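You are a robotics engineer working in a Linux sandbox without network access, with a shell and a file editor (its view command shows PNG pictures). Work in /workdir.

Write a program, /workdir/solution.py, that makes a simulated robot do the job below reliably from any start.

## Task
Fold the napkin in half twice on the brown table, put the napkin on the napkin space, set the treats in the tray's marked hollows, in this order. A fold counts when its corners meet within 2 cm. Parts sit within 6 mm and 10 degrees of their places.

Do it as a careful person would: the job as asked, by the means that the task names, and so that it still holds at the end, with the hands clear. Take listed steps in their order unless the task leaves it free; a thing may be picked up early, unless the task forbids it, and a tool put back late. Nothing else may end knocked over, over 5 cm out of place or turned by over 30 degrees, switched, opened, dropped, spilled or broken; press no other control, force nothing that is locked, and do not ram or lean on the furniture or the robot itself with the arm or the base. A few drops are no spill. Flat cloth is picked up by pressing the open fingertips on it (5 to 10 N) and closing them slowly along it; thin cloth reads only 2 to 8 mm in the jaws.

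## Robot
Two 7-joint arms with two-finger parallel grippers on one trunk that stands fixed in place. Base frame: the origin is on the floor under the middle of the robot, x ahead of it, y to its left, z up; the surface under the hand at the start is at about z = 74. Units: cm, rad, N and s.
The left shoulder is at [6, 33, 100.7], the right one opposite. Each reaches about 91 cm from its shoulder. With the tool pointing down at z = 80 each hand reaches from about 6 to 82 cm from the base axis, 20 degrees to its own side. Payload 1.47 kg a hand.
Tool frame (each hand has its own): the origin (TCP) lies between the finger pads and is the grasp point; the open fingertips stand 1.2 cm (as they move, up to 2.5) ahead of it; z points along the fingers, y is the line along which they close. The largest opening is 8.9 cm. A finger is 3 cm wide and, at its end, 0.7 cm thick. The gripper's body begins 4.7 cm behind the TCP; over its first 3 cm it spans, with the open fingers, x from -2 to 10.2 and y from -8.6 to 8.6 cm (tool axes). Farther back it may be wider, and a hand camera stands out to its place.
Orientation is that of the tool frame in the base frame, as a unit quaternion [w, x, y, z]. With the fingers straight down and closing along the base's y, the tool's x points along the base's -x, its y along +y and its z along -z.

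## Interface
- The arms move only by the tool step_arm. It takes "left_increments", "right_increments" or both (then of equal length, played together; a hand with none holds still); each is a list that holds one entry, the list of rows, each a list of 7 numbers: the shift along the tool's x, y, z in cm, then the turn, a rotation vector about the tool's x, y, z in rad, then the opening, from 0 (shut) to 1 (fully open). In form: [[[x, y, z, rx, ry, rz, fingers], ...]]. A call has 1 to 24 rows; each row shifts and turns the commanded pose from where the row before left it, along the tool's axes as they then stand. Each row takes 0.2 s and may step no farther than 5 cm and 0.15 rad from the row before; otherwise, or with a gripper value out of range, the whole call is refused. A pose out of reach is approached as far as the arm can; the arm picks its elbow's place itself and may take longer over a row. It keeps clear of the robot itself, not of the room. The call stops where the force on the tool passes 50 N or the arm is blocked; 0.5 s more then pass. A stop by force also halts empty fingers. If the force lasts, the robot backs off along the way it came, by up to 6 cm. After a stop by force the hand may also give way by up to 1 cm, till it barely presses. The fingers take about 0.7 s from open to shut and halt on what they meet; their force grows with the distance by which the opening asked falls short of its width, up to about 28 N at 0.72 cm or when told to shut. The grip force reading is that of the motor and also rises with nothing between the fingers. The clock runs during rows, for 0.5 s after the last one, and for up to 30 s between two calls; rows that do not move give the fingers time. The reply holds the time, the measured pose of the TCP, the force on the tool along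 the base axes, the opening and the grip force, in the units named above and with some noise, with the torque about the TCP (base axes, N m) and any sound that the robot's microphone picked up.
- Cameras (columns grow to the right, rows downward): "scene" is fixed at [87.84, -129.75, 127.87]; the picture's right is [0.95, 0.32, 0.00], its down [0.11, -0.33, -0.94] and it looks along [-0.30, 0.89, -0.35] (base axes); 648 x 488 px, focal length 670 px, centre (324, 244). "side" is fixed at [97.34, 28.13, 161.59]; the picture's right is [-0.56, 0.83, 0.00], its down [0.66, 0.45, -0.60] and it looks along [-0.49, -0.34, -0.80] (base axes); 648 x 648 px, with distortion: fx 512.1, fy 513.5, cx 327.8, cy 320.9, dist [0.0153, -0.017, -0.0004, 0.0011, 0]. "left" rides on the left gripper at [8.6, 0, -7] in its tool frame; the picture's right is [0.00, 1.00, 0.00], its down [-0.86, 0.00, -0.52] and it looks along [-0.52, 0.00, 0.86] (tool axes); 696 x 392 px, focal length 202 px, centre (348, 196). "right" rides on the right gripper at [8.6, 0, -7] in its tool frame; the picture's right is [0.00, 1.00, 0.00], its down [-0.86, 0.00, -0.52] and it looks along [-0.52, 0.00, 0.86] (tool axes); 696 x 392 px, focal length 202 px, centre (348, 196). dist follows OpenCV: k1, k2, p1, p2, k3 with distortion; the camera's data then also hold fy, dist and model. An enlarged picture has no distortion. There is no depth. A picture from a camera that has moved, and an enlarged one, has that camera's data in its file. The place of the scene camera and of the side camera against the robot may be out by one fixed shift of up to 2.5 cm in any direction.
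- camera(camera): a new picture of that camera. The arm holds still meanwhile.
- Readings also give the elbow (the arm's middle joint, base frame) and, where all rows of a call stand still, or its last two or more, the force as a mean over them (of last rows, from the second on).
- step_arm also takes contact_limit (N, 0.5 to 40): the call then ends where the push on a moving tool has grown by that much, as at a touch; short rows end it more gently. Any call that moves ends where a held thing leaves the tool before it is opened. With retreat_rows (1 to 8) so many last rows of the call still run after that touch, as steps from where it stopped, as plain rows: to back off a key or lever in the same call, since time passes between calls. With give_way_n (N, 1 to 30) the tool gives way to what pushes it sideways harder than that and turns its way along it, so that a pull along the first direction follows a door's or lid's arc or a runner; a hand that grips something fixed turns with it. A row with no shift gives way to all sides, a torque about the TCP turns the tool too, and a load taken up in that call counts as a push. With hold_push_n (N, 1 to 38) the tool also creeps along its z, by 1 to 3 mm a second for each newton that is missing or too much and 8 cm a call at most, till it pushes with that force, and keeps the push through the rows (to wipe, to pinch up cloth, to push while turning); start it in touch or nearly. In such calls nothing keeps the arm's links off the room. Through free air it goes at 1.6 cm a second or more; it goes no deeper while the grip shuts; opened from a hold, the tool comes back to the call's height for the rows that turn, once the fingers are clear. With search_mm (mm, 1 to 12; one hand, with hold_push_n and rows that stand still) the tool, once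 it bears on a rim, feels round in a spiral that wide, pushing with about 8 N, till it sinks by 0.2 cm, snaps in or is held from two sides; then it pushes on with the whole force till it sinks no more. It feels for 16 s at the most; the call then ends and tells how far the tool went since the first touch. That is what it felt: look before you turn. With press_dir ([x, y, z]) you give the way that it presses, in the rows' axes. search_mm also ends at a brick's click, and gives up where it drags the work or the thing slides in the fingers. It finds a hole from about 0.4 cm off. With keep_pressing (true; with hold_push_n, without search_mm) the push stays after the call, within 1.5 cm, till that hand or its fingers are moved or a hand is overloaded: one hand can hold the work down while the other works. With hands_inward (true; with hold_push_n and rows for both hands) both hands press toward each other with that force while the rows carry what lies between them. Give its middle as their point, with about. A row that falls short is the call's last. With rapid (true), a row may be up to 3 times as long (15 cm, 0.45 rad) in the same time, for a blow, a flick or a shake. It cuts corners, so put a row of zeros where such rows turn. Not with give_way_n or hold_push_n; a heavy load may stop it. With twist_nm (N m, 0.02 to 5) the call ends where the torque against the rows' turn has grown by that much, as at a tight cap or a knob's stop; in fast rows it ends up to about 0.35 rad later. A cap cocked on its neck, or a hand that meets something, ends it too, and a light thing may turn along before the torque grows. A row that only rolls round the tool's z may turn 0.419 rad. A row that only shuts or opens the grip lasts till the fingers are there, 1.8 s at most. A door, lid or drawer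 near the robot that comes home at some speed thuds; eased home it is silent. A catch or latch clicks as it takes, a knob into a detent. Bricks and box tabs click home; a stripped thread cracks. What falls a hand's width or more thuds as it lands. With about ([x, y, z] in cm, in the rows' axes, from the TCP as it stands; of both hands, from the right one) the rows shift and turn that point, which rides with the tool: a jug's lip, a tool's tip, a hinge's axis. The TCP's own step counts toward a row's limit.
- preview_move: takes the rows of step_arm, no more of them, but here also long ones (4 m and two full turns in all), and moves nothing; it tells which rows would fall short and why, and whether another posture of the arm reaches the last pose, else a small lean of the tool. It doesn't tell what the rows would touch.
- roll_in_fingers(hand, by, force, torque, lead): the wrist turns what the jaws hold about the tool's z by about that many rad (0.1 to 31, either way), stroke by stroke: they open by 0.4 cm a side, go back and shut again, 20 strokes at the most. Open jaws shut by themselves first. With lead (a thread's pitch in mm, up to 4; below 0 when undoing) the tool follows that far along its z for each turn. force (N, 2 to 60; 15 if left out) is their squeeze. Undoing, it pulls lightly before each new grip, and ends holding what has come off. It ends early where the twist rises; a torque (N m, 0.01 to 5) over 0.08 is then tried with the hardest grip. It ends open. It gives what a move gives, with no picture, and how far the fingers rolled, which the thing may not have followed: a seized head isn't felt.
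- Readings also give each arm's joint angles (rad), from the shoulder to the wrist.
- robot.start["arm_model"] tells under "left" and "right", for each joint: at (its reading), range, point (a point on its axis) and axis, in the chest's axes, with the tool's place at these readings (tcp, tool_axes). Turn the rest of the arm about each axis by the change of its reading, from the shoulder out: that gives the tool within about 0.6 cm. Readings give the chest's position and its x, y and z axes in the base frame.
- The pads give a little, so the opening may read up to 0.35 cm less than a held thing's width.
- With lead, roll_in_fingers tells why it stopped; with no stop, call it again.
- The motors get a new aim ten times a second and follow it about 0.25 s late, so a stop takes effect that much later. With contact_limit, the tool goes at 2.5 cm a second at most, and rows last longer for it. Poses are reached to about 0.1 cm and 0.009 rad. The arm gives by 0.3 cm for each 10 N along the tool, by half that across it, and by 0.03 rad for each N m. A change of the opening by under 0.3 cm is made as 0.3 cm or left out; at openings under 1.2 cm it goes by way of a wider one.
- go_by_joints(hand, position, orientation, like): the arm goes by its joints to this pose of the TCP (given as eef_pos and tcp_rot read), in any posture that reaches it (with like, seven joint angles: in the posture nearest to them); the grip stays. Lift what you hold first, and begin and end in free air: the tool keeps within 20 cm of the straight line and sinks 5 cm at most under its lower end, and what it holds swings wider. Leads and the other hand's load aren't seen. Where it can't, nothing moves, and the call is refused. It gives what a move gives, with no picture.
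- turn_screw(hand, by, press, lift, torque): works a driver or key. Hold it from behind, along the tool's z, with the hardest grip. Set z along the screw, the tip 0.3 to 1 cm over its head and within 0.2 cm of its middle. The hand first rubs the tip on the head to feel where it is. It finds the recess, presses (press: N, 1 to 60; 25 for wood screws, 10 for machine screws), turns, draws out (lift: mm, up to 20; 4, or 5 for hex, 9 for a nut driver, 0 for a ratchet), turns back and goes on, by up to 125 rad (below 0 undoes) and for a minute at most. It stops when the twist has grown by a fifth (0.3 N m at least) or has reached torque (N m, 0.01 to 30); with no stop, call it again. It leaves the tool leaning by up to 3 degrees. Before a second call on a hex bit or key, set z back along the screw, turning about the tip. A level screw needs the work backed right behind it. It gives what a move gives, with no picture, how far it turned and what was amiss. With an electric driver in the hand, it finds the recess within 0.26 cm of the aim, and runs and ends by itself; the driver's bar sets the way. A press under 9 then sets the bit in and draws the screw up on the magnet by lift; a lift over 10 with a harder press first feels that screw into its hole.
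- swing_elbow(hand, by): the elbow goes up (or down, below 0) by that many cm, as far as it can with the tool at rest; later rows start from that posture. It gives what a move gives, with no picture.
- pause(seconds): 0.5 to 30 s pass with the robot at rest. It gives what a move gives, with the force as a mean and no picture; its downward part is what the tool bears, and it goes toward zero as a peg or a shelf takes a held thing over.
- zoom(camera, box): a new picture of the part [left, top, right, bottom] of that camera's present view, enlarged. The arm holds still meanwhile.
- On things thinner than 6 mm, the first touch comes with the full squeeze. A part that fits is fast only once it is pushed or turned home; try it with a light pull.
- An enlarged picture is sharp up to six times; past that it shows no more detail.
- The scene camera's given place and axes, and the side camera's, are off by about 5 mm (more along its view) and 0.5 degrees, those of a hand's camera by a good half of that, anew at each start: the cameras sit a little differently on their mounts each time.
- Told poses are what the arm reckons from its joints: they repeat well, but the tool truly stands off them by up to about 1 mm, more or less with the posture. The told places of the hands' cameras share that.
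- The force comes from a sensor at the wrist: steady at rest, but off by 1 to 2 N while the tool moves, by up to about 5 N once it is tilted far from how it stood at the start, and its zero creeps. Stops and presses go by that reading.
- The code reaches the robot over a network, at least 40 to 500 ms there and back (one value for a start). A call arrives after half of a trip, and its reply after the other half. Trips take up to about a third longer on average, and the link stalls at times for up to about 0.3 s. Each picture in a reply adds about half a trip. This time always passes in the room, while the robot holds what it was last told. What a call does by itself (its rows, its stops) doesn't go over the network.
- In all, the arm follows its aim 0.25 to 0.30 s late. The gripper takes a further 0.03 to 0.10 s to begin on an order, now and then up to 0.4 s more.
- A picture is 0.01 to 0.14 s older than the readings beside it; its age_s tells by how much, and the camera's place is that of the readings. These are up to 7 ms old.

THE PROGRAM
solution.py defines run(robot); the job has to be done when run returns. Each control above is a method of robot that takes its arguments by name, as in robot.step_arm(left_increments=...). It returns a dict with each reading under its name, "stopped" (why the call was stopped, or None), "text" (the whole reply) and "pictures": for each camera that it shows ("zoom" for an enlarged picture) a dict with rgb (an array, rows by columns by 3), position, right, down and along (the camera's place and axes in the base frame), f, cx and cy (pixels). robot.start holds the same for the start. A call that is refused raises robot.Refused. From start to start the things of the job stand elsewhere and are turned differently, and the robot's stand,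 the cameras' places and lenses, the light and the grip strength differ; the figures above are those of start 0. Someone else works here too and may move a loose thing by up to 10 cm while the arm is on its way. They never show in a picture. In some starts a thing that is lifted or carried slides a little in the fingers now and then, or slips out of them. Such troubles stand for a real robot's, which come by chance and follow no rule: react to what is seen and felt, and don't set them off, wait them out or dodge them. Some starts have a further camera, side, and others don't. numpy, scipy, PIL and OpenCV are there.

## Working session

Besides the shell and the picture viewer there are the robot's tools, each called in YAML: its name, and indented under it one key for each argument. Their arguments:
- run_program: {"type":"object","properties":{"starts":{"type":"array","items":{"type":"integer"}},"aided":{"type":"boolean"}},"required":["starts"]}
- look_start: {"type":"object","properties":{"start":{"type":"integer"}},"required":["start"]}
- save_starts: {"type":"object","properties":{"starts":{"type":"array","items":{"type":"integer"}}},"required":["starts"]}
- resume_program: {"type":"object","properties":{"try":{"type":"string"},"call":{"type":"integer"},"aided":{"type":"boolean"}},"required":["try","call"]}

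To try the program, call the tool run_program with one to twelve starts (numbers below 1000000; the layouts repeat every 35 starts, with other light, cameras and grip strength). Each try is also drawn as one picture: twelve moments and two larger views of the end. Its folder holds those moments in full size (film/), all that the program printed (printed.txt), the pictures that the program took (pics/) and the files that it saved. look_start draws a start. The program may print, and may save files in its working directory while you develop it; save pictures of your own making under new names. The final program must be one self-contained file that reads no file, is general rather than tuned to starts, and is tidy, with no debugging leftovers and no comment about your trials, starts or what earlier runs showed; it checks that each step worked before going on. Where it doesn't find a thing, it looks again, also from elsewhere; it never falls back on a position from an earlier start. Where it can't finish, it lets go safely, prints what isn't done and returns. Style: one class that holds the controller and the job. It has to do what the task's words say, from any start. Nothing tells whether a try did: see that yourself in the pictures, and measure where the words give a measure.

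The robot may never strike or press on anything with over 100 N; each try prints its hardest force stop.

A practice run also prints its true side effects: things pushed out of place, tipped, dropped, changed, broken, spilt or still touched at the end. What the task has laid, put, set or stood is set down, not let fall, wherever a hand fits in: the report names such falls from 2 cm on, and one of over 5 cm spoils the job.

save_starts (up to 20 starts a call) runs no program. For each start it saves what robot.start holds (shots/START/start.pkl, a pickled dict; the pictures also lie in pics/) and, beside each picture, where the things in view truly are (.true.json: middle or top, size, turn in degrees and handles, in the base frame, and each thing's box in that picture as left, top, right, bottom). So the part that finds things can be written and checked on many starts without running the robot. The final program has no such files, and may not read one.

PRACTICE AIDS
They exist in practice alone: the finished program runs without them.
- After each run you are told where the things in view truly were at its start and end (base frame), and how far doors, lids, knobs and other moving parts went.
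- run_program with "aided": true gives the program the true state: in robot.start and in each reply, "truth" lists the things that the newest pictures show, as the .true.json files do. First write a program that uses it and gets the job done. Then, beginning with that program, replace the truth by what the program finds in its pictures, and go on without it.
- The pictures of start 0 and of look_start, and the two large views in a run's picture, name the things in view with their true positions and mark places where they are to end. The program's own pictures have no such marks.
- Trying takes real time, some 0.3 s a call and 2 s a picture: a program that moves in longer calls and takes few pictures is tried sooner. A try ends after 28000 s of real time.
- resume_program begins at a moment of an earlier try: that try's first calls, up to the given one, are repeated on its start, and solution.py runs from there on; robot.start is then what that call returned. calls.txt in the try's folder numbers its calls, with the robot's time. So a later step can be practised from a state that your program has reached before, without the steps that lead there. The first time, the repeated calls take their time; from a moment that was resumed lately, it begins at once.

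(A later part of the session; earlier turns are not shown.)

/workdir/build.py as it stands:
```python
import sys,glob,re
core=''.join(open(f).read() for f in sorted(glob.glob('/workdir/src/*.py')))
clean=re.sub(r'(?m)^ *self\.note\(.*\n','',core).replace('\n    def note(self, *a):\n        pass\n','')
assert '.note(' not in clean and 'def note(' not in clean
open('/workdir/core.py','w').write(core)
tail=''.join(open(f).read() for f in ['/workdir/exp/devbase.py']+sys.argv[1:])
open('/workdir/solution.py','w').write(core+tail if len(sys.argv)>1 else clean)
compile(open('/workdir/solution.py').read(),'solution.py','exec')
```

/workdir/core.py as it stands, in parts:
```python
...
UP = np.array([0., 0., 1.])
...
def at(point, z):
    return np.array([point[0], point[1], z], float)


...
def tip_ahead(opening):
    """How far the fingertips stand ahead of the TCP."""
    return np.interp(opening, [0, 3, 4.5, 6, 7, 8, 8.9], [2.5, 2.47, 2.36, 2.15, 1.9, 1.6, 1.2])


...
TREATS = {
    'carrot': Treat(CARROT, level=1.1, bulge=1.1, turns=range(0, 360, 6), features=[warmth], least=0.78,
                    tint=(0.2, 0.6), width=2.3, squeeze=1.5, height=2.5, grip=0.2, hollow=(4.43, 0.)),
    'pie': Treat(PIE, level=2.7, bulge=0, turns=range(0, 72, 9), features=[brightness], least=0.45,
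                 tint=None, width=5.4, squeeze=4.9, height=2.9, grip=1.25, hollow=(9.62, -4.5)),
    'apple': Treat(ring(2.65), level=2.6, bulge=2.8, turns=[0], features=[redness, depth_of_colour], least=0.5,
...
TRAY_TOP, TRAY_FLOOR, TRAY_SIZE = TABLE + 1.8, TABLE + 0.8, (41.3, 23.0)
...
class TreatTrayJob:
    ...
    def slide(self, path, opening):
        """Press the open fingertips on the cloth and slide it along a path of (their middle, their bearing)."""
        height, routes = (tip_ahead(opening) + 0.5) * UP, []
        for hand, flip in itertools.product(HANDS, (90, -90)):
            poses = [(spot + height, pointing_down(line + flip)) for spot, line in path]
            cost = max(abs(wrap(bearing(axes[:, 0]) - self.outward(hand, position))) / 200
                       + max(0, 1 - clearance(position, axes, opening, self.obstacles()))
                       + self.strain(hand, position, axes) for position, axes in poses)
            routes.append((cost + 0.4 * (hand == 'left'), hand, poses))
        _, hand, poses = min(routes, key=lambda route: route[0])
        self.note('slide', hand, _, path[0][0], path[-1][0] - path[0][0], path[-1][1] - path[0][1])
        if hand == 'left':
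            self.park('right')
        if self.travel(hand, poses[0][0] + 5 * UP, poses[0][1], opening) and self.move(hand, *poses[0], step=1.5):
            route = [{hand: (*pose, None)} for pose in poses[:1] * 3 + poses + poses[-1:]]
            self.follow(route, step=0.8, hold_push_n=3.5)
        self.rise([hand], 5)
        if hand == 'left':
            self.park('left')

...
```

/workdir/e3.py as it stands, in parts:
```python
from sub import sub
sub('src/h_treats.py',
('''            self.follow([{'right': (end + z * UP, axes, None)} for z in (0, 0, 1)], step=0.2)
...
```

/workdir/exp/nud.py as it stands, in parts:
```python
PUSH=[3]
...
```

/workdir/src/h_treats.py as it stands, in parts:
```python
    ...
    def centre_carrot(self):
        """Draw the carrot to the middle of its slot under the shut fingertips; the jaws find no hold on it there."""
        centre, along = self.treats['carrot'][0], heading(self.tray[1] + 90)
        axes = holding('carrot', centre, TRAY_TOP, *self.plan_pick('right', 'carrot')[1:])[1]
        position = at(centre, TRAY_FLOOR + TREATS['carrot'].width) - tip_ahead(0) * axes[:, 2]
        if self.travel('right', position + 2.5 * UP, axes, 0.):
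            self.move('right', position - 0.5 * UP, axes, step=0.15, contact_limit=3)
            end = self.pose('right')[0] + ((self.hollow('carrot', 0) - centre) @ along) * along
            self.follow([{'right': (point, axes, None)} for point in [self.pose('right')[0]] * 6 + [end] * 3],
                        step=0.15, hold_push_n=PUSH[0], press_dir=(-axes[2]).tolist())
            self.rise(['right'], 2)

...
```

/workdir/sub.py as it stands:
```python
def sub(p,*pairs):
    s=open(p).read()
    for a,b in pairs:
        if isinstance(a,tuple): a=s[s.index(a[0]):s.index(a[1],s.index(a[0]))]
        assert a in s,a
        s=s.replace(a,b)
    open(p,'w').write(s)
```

run_program:
  starts: [8820,8850,8827]
  aided: true

```text
start 8820: the program ran to its end; ended at 89 s after 50 calls; force stops 0; side effects: none; picture: runs/081_start8820/film.png
truly, at the start (base frame, cm): napkin middle [50.6, 17.4, 74.2], its own corners [[34.8, 33.3, 74.0], [34.2, 2.1, 74.0], [66.2, 1.2, 74.1], [66.8, 33.1, 74.0]], 100% lying open; brown table top [66.0, -5.0, 74.0], turned -90.0 degrees; napkin space top [47.1, -22.0, 74.8], turned -94.0 degrees; wooden treat tray middle [46.5, -31.1, 74.9], turned -94.0 degrees; small milk bottle middle [65.8, -58.3, 79.2], turned 145.0 degrees; mince pie middle [78.4, -30.0, 75.4], turned -69.0 degrees; small orange middle [68.8, -30.2, 76.2], turned 134.0 degrees; small apple middle [78.0, -13.7, 76.4], turned -91.0 degrees; carrot middle [64.8, -11.9, 75.1], turned 25.0 degrees
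truly, at the end (base frame, cm): napkin middle [50.6, 17.4, 74.2], its own corners [[34.8, 33.3, 74.0], [34.2, 2.1, 74.0], [66.2, 1.2, 74.1], [66.8, 33.1, 74.0]], 100% lying open; brown table top [66.0, -5.0, 74.0], turned -90.0 degrees; napkin space top [47.1, -22.0, 74.8], turned -94.0 degrees; wooden treat tray middle [46.5, -31.1, 74.9], turned -94.0 degrees; small milk bottle middle [65.8, -58.3, 79.2], turned 145.0 degrees; mince pie middle [78.4, -30.0, 75.4], turned -69.0 degrees; small orange middle [68.8, -30.2, 76.2], turned 134.0 degrees; small apple middle [78.0, -13.7, 76.4], turned -91.0 degrees; carrot middle [47.3, -35.7, 75.9], turned 88.0 degrees
first [0.27, -0.01]
0 0.5 [0.87, -0.04]; 0 -0.5 [0.87, -0.04]; 1 0.5 [1.37, -0.07]; 1 -0.5 [1.27, -0.06];

start 8850: the program ran to its end; ended at 97 s after 48 calls; force stops 0; side effects: none; picture: runs/081_start8850/film.png
truly, at the start (base frame, cm): napkin middle [44.2, 24.0, 74.2], its own corners [[29.1, 40.5, 74.0], [27.2, 9.4, 74.0], [59.1, 7.1, 74.1], [61.0, 39.0, 74.0]], 100% lying open; brown table top [61.0, 5.0, 74.0], turned -90.0 degrees; napkin space top [39.9, -11.6, 74.8], turned -86.0 degrees; wooden treat tray middle [40.5, -20.7, 74.9], turned -86.0 degrees; small milk bottle middle [59.6, -14.0, 79.2], turned -124.0 degrees; mince pie middle [68.1, -0.1, 75.4], turned -11.0 degrees; small orange middle [70.6, -12.5, 76.2], turned 3.0 degrees; small apple middle [62.4, -39.7, 76.4], turned -164.0 degrees; carrot middle [60.1, 1.9, 75.1], turned 15.0 degrees
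truly, at the end (base frame, cm): napkin middle [44.2, 24.0, 74.2], its own corners [[29.1, 40.5, 74.0], [27.2, 9.4, 74.0], [59.1, 7.1, 74.1], [61.0, 39.0, 74.0]], 100% lying open; brown table top [61.0, 5.0, 74.0], turned -90.0 degrees; napkin space top [39.9, -11.6, 74.8], turned -86.0 degrees; wooden treat tray middle [40.5, -20.7, 74.9], turned -86.0 degrees; small milk bottle middle [59.6, -14.0, 79.2], turned -124.0 degrees; mince pie middle [68.1, -0.1, 75.4], turned -11.0 degrees; small orange middle [70.6, -12.5, 76.2], turned 3.0 degrees; small apple middle [62.4, -39.7, 76.4], turned -164.0 degrees; carrot middle [41.9, -24.9, 75.9], turned 94.0 degrees
first [0.17, -0.04]
0 0.5 [0.67, -0.01]; 0 -0.5 [0.77, 0.0]; 1 0.5 [0.87, 0.01]; 1 -0.5 [0.87, 0.01];

start 8827: the program ran to its end; ended at 87 s after 48 calls; force stops 0; side effects: none; picture: runs/081_start8827/film.png
truly, at the start (base frame, cm): napkin middle [56.4, 20.9, 74.2], its own corners [[35.8, 29.6, 74.0], [47.0, 0.6, 74.0], [77.0, 11.8, 74.1], [65.4, 41.6, 74.0]], 100% lying open; brown table top [66.0, -5.0, 74.0], turned -90.0 degrees; napkin space top [44.4, -21.4, 74.8], turned -87.0 degrees; wooden treat tray middle [44.8, -30.5, 74.9], turned -87.0 degrees; small milk bottle middle [65.6, -55.0, 79.2], turned 137.0 degrees; mince pie middle [64.4, -28.0, 75.4], turned -146.0 degrees; small orange middle [66.1, -45.3, 76.2], turned 88.0 degrees; small apple middle [81.1, -13.1, 76.4], turned 45.0 degrees; carrot middle [69.7, -16.3, 75.1], turned -17.0 degrees
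truly, at the end (base frame, cm): napkin middle [56.4, 20.9, 74.2], its own corners [[35.8, 29.6, 74.0], [47.0, 0.6, 74.0], [77.0, 11.8, 74.1], [65.4, 41.6, 74.0]], 100% lying open; brown table top [66.0, -5.0, 74.0], turned -90.0 degrees; napkin space top [44.4, -21.4, 74.8], turned -87.0 degrees; wooden treat tray middle [44.8, -30.5, 74.9], turned -87.0 degrees; small milk bottle middle [65.6, -55.0, 79.2], turned 137.0 degrees; mince pie middle [64.4, -28.0, 75.4], turned -146.0 degrees; small orange middle [66.1, -45.3, 76.2], turned 88.0 degrees; small apple middle [81.1, -13.1, 76.4], turned 45.0 degrees; carrot middle [44.6, -35.2, 75.9], turned -87.0 degrees
first [-0.14, 0.07]
0 0.5 [0.06, 0.08]; 0 -0.5 [-0.34, 0.06]; 1 0.5 [-0.14, 0.07]; 1 -0.5 [-0.53, 0.05];
```

```bash
cd /workdir; cp cand_079.py solution.py; for s in 8820 8850; do grep " N " runs/081_start$s/log.txt | grep "contact\|hold" | cut -c1-190; done
```

```text
19|40 N (contact_limit) [ 0.07 -0.09  1.42] [ 0.24 -0.01 -0.97] [ 0.97 -0.04  0.24] (0.70 0.30 -0.10) 0.00 stopped in row 19 (right hand): the force on the t
20|43 N (hold_push_n press_dir) [ 0.58 -0.12  1.38] [ 0.24 -0.01 -0.97] [ 0.97 -0.04  0.24] (0.10 0.70 2.00) 0.00 None
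27|54 N (contact_limit) [-0.04 -0.07  1.41] [ 0.24 -0.01 -0.97] [ 0.97 -0.04  0.24] (1.10 0.60 0.10) 0.00 stopped in row 18 (right hand): the force on the t
28|57 N (hold_push_n press_dir) [-0.51  0.    1.26] [ 0.24 -0.01 -0.97] [ 0.97 -0.04  0.24] (0.00 0.20 3.20) 0.00 None
35|68 N (contact_limit) [-0.06 -0.    1.4 ] [ 0.24 -0.15 -0.96] [ 0.97 -0.01  0.24] (0.60 0.50 0.40) 0.00 stopped in row 18 (right hand): the force on the t
36|71 N (hold_push_n press_dir) [ 0.42 -0.01  1.37] [ 0.23 -0.14 -0.96] [ 0.97 -0.01  0.23] (-1.40 0.50 2.80) 0.00 None
45|83 N (contact_limit) [-0.04 -0.07  1.41] [ 0.24 -0.14 -0.96] [ 0.97 -0.02  0.24] (0.40 0.50 0.20) 0.00 stopped in row 18 (right hand): the force on the t
46|86 N (hold_push_n press_dir) [-0.5  -0.06  1.32] [ 0.24 -0.15 -0.96] [ 0.97 -0.01  0.24] (0.70 0.50 3.00) 0.00 None
19|44 N (contact_limit) [0.02 0.02 1.44] [ 0.24  0.02 -0.97] [0.97 0.06 0.24] (-0.20 -0.10 0.10) 0.00 stopped in row 18 (right hand): the force on the t
20|47 N (hold_push_n press_dir) [0.56 0.03 1.42] [ 0.24  0.01 -0.97] [0.97 0.06 0.24] (-1.50 -0.20 3.60) 0.00 None
27|59 N (contact_limit) [ 0.09 -0.09  1.44] [ 0.24  0.02 -0.97] [0.97 0.06 0.24] (0.50 -0.50 0.50) 0.00 stopped in row 18 (right hand): the force on the t
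28|62 N (hold_push_n press_dir) [-0.41 -0.14  1.35] [ 0.24  0.02 -0.97] [0.97 0.06 0.24] (-0.40 -0.70 3.00) 0.00 None
35|74 N (contact_limit) [0.12 0.02 1.44] [ 0.25 -0.12 -0.96] [0.97 0.09 0.24] (0.20 0.10 -0.10) 0.00 stopped in row 18 (right hand): the force on the t
36|77 N (hold_push_n press_dir) [ 0.45 -0.02  1.41] [ 0.24 -0.12 -0.96] [0.97 0.09 0.23] (-1.10 0.30 1.80) 0.00 None
43|89 N (contact_limit) [-0.02  0.03  1.4 ] [ 0.25 -0.12 -0.96] [0.97 0.09 0.24] (-0.60 -0.10 0.30) 0.00 stopped in row 18 (right hand): the force on the t
44|92 N (hold_push_n press_dir) [-0.51  0.04  1.31] [ 0.25 -0.11 -0.96] [0.96 0.1  0.24] (0.60 -0.30 1.80) 0.00 None
```

```bash
cd /workdir; cat > e4.py <<'E'
from sub import sub
sub('src/h_treats.py',
("Draw the carrot to the middle of its slot under the shut fingertips; the jaws find no hold on it there.","Draw the carrot to the middle of its slot, fingertips astride its back; it lies too deep to be gripped."),
("at(centre, TRAY_FLOOR + TREATS['carrot'].width) - tip_ahead(0)","at(centre, TRAY_TOP + 0.9) - tip_ahead(1.8)"),
("position + 2.5 * UP, axes, 0.)","position + 2.5 * UP, axes, 1.8)"),
("hold_push_n=PUSH[0]","hold_push_n=3"))
E
python e4.py; python build.py exp/nud.py
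```

```text
(no output)
```

run_program:
  starts: [8820,8850,8827]
  aided: true

```text
start 8820: the program ran to its end; ended at 89 s after 48 calls; force stops 0; side effects: none; picture: runs/082_start8820/film.png
truly, at the start (base frame, cm): napkin middle [50.6, 17.4, 74.2], its own corners [[34.8, 33.3, 74.0], [34.2, 2.1, 74.0], [66.2, 1.2, 74.1], [66.8, 33.1, 74.0]], 100% lying open; brown table top [66.0, -5.0, 74.0], turned -90.0 degrees; napkin space top [47.1, -22.0, 74.8], turned -94.0 degrees; wooden treat tray middle [46.5, -31.1, 74.9], turned -94.0 degrees; small milk bottle middle [65.8, -58.3, 79.2], turned 145.0 degrees; mince pie middle [78.4, -30.0, 75.4], turned -69.0 degrees; small orange middle [68.8, -30.2, 76.2], turned 134.0 degrees; small apple middle [78.0, -13.7, 76.4], turned -91.0 degrees; carrot middle [64.8, -11.9, 75.1], turned 25.0 degrees
truly, at the end (base frame, cm): napkin middle [50.6, 17.4, 74.2], its own corners [[34.8, 33.3, 74.0], [34.2, 2.1, 74.0], [66.2, 1.2, 74.1], [66.8, 33.1, 74.0]], 100% lying open; brown table top [66.0, -5.0, 74.0], turned -90.0 degrees; napkin space top [47.1, -22.0, 74.8], turned -94.0 degrees; wooden treat tray middle [46.5, -31.1, 74.9], turned -94.0 degrees; small milk bottle middle [65.8, -58.3, 79.2], turned 145.0 degrees; mince pie middle [78.4, -30.0, 75.4], turned -69.0 degrees; small orange middle [68.8, -30.2, 76.2], turned 134.0 degrees; small apple middle [78.0, -13.7, 76.4], turned -91.0 degrees; carrot middle [46.2, -35.8, 75.9], turned 88.0 degrees
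first [0.17, -0.0]
0 0.5 [0.67, -0.03]; 0 -0.5 [0.07, -0.1]; 1 0.5 [0.57, -0.12]; 1 -0.5 [0.18, 0.1];

start 8850: the program ran to its end; ended at 100 s after 52 calls; force stops 0; side effects: none; picture: runs/082_start8850/film.png
truly, at the start (base frame, cm): napkin middle [44.2, 24.0, 74.2], its own corners [[29.1, 40.5, 74.0], [27.2, 9.4, 74.0], [59.1, 7.1, 74.1], [61.0, 39.0, 74.0]], 100% lying open; brown table top [61.0, 5.0, 74.0], turned -90.0 degrees; napkin space top [39.9, -11.6, 74.8], turned -86.0 degrees; wooden treat tray middle [40.5, -20.7, 74.9], turned -86.0 degrees; small milk bottle middle [59.6, -14.0, 79.2], turned -124.0 degrees; mince pie middle [68.1, -0.1, 75.4], turned -11.0 degrees; small orange middle [70.6, -12.5, 76.2], turned 3.0 degrees; small apple middle [62.4, -39.7, 76.4], turned -164.0 degrees; carrot middle [60.1, 1.9, 75.1], turned 15.0 degrees
truly, at the end (base frame, cm): napkin middle [44.2, 24.0, 74.2], its own corners [[29.1, 40.5, 74.0], [27.2, 9.4, 74.0], [59.1, 7.1, 74.1], [61.0, 39.0, 74.0]], 100% lying open; brown table top [61.0, 5.0, 74.0], turned -90.0 degrees; napkin space top [39.9, -11.6, 74.8], turned -86.0 degrees; wooden treat tray middle [40.5, -20.7, 74.9], turned -86.0 degrees; small milk bottle middle [59.6, -14.0, 79.2], turned -124.0 degrees; mince pie middle [68.1, -0.1, 75.4], turned -11.0 degrees; small orange middle [70.6, -12.5, 76.2], turned 3.0 degrees; small apple middle [62.4, -39.7, 76.4], turned -164.0 degrees; carrot middle [41.9, -24.7, 76.0], turned 90.0 degrees
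first [0.47, -0.03]
0 0.5 [0.88, -0.2]; 0 -0.5 [0.79, -0.21]; 1 0.5 [0.88, -0.2]; 1 -0.5 [0.88, -0.2];

start 8827: the program ran to its end; ended at 90 s after 48 calls; force stops 0; side effects: none; picture: runs/082_start8827/film.png
truly, at the start (base frame, cm): napkin middle [56.4, 20.9, 74.2], its own corners [[35.8, 29.6, 74.0], [47.0, 0.6, 74.0], [77.0, 11.8, 74.1], [65.4, 41.6, 74.0]], 100% lying open; brown table top [66.0, -5.0, 74.0], turned -90.0 degrees; napkin space top [44.4, -21.4, 74.8], turned -87.0 degrees; wooden treat tray middle [44.8, -30.5, 74.9], turned -87.0 degrees; small milk bottle middle [65.6, -55.0, 79.2], turned 137.0 degrees; mince pie middle [64.4, -28.0, 75.4], turned -146.0 degrees; small orange middle [66.1, -45.3, 76.2], turned 88.0 degrees; small apple middle [81.1, -13.1, 76.4], turned 45.0 degrees; carrot middle [69.7, -16.3, 75.1], turned -17.0 degrees
truly, at the end (base frame, cm): napkin middle [56.4, 20.9, 74.2], its own corners [[35.8, 29.6, 74.0], [47.0, 0.6, 74.0], [77.0, 11.8, 74.1], [65.4, 41.6, 74.0]], 100% lying open; brown table top [66.0, -5.0, 74.0], turned -90.0 degrees; napkin space top [44.4, -21.4, 74.8], turned -87.0 degrees; wooden treat tray middle [44.8, -30.5, 74.9], turned -87.0 degrees; small milk bottle middle [65.6, -55.0, 79.2], turned 137.0 degrees; mince pie middle [64.4, -28.0, 75.4], turned -146.0 degrees; small orange middle [66.1, -45.3, 76.2], turned 88.0 degrees; small apple middle [81.1, -13.1, 76.4], turned 45.0 degrees; carrot middle [44.9, -35.4, 75.9], turned -88.0 degrees
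first [0.27, 0.06]
0 0.5 [0.57, 0.08]; 0 -0.5 [-0.03, 0.05]; 1 0.5 [0.37, 0.07]; 1 -0.5 [-0.24, 0.24];
```

```bash
cd /workdir; python build.py; diff cand_079.py solution.py; awk 'length>120' solution.py | wc -l
```

```text
1337c1337
<         """Draw the carrot to the middle of its slot under the shut fingertips; the jaws find no hold on it there."""
---
>         """Draw the carrot to the middle of its slot, fingertips astride its back; it lies too deep to be gripped."""
1340,1341c1340,1341
<         position = at(centre, TRAY_FLOOR + TREATS['carrot'].width) - tip_ahead(0) * axes[:, 2]
<         if self.travel('right', position + 2.5 * UP, axes, 0.):
---
>         position = at(centre, TRAY_TOP + 0.9) - tip_ahead(1.8) * axes[:, 2]
>         if self.travel('right', position + 2.5 * UP, axes, 1.8):
1344c1344,1346
<             self.follow([{'right': (end + z * UP, axes, None)} for z in (0, 0, 1)], step=0.2)
---
>             self.follow([{'right': (point, axes, None)} for point in [self.pose('right')[0]] * 6 + [end] * 3],
>                         step=0.15, hold_push_n=3, press_dir=(-axes[2]).tolist())
>             self.rise(['right'], 2)
0
```

```bash
cd /workdir; python -c "import solution; print(solution.run)"; grep -n "PUSH\|note(\|open(\|pickle\|truth\|Dev" solution.py; tail -n 3 solution.py; cp solution.py final_083.py
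```

```text
<function run at 0x7efe1497ef20>

def run(robot):
    TreatTrayJob(robot).work()
```

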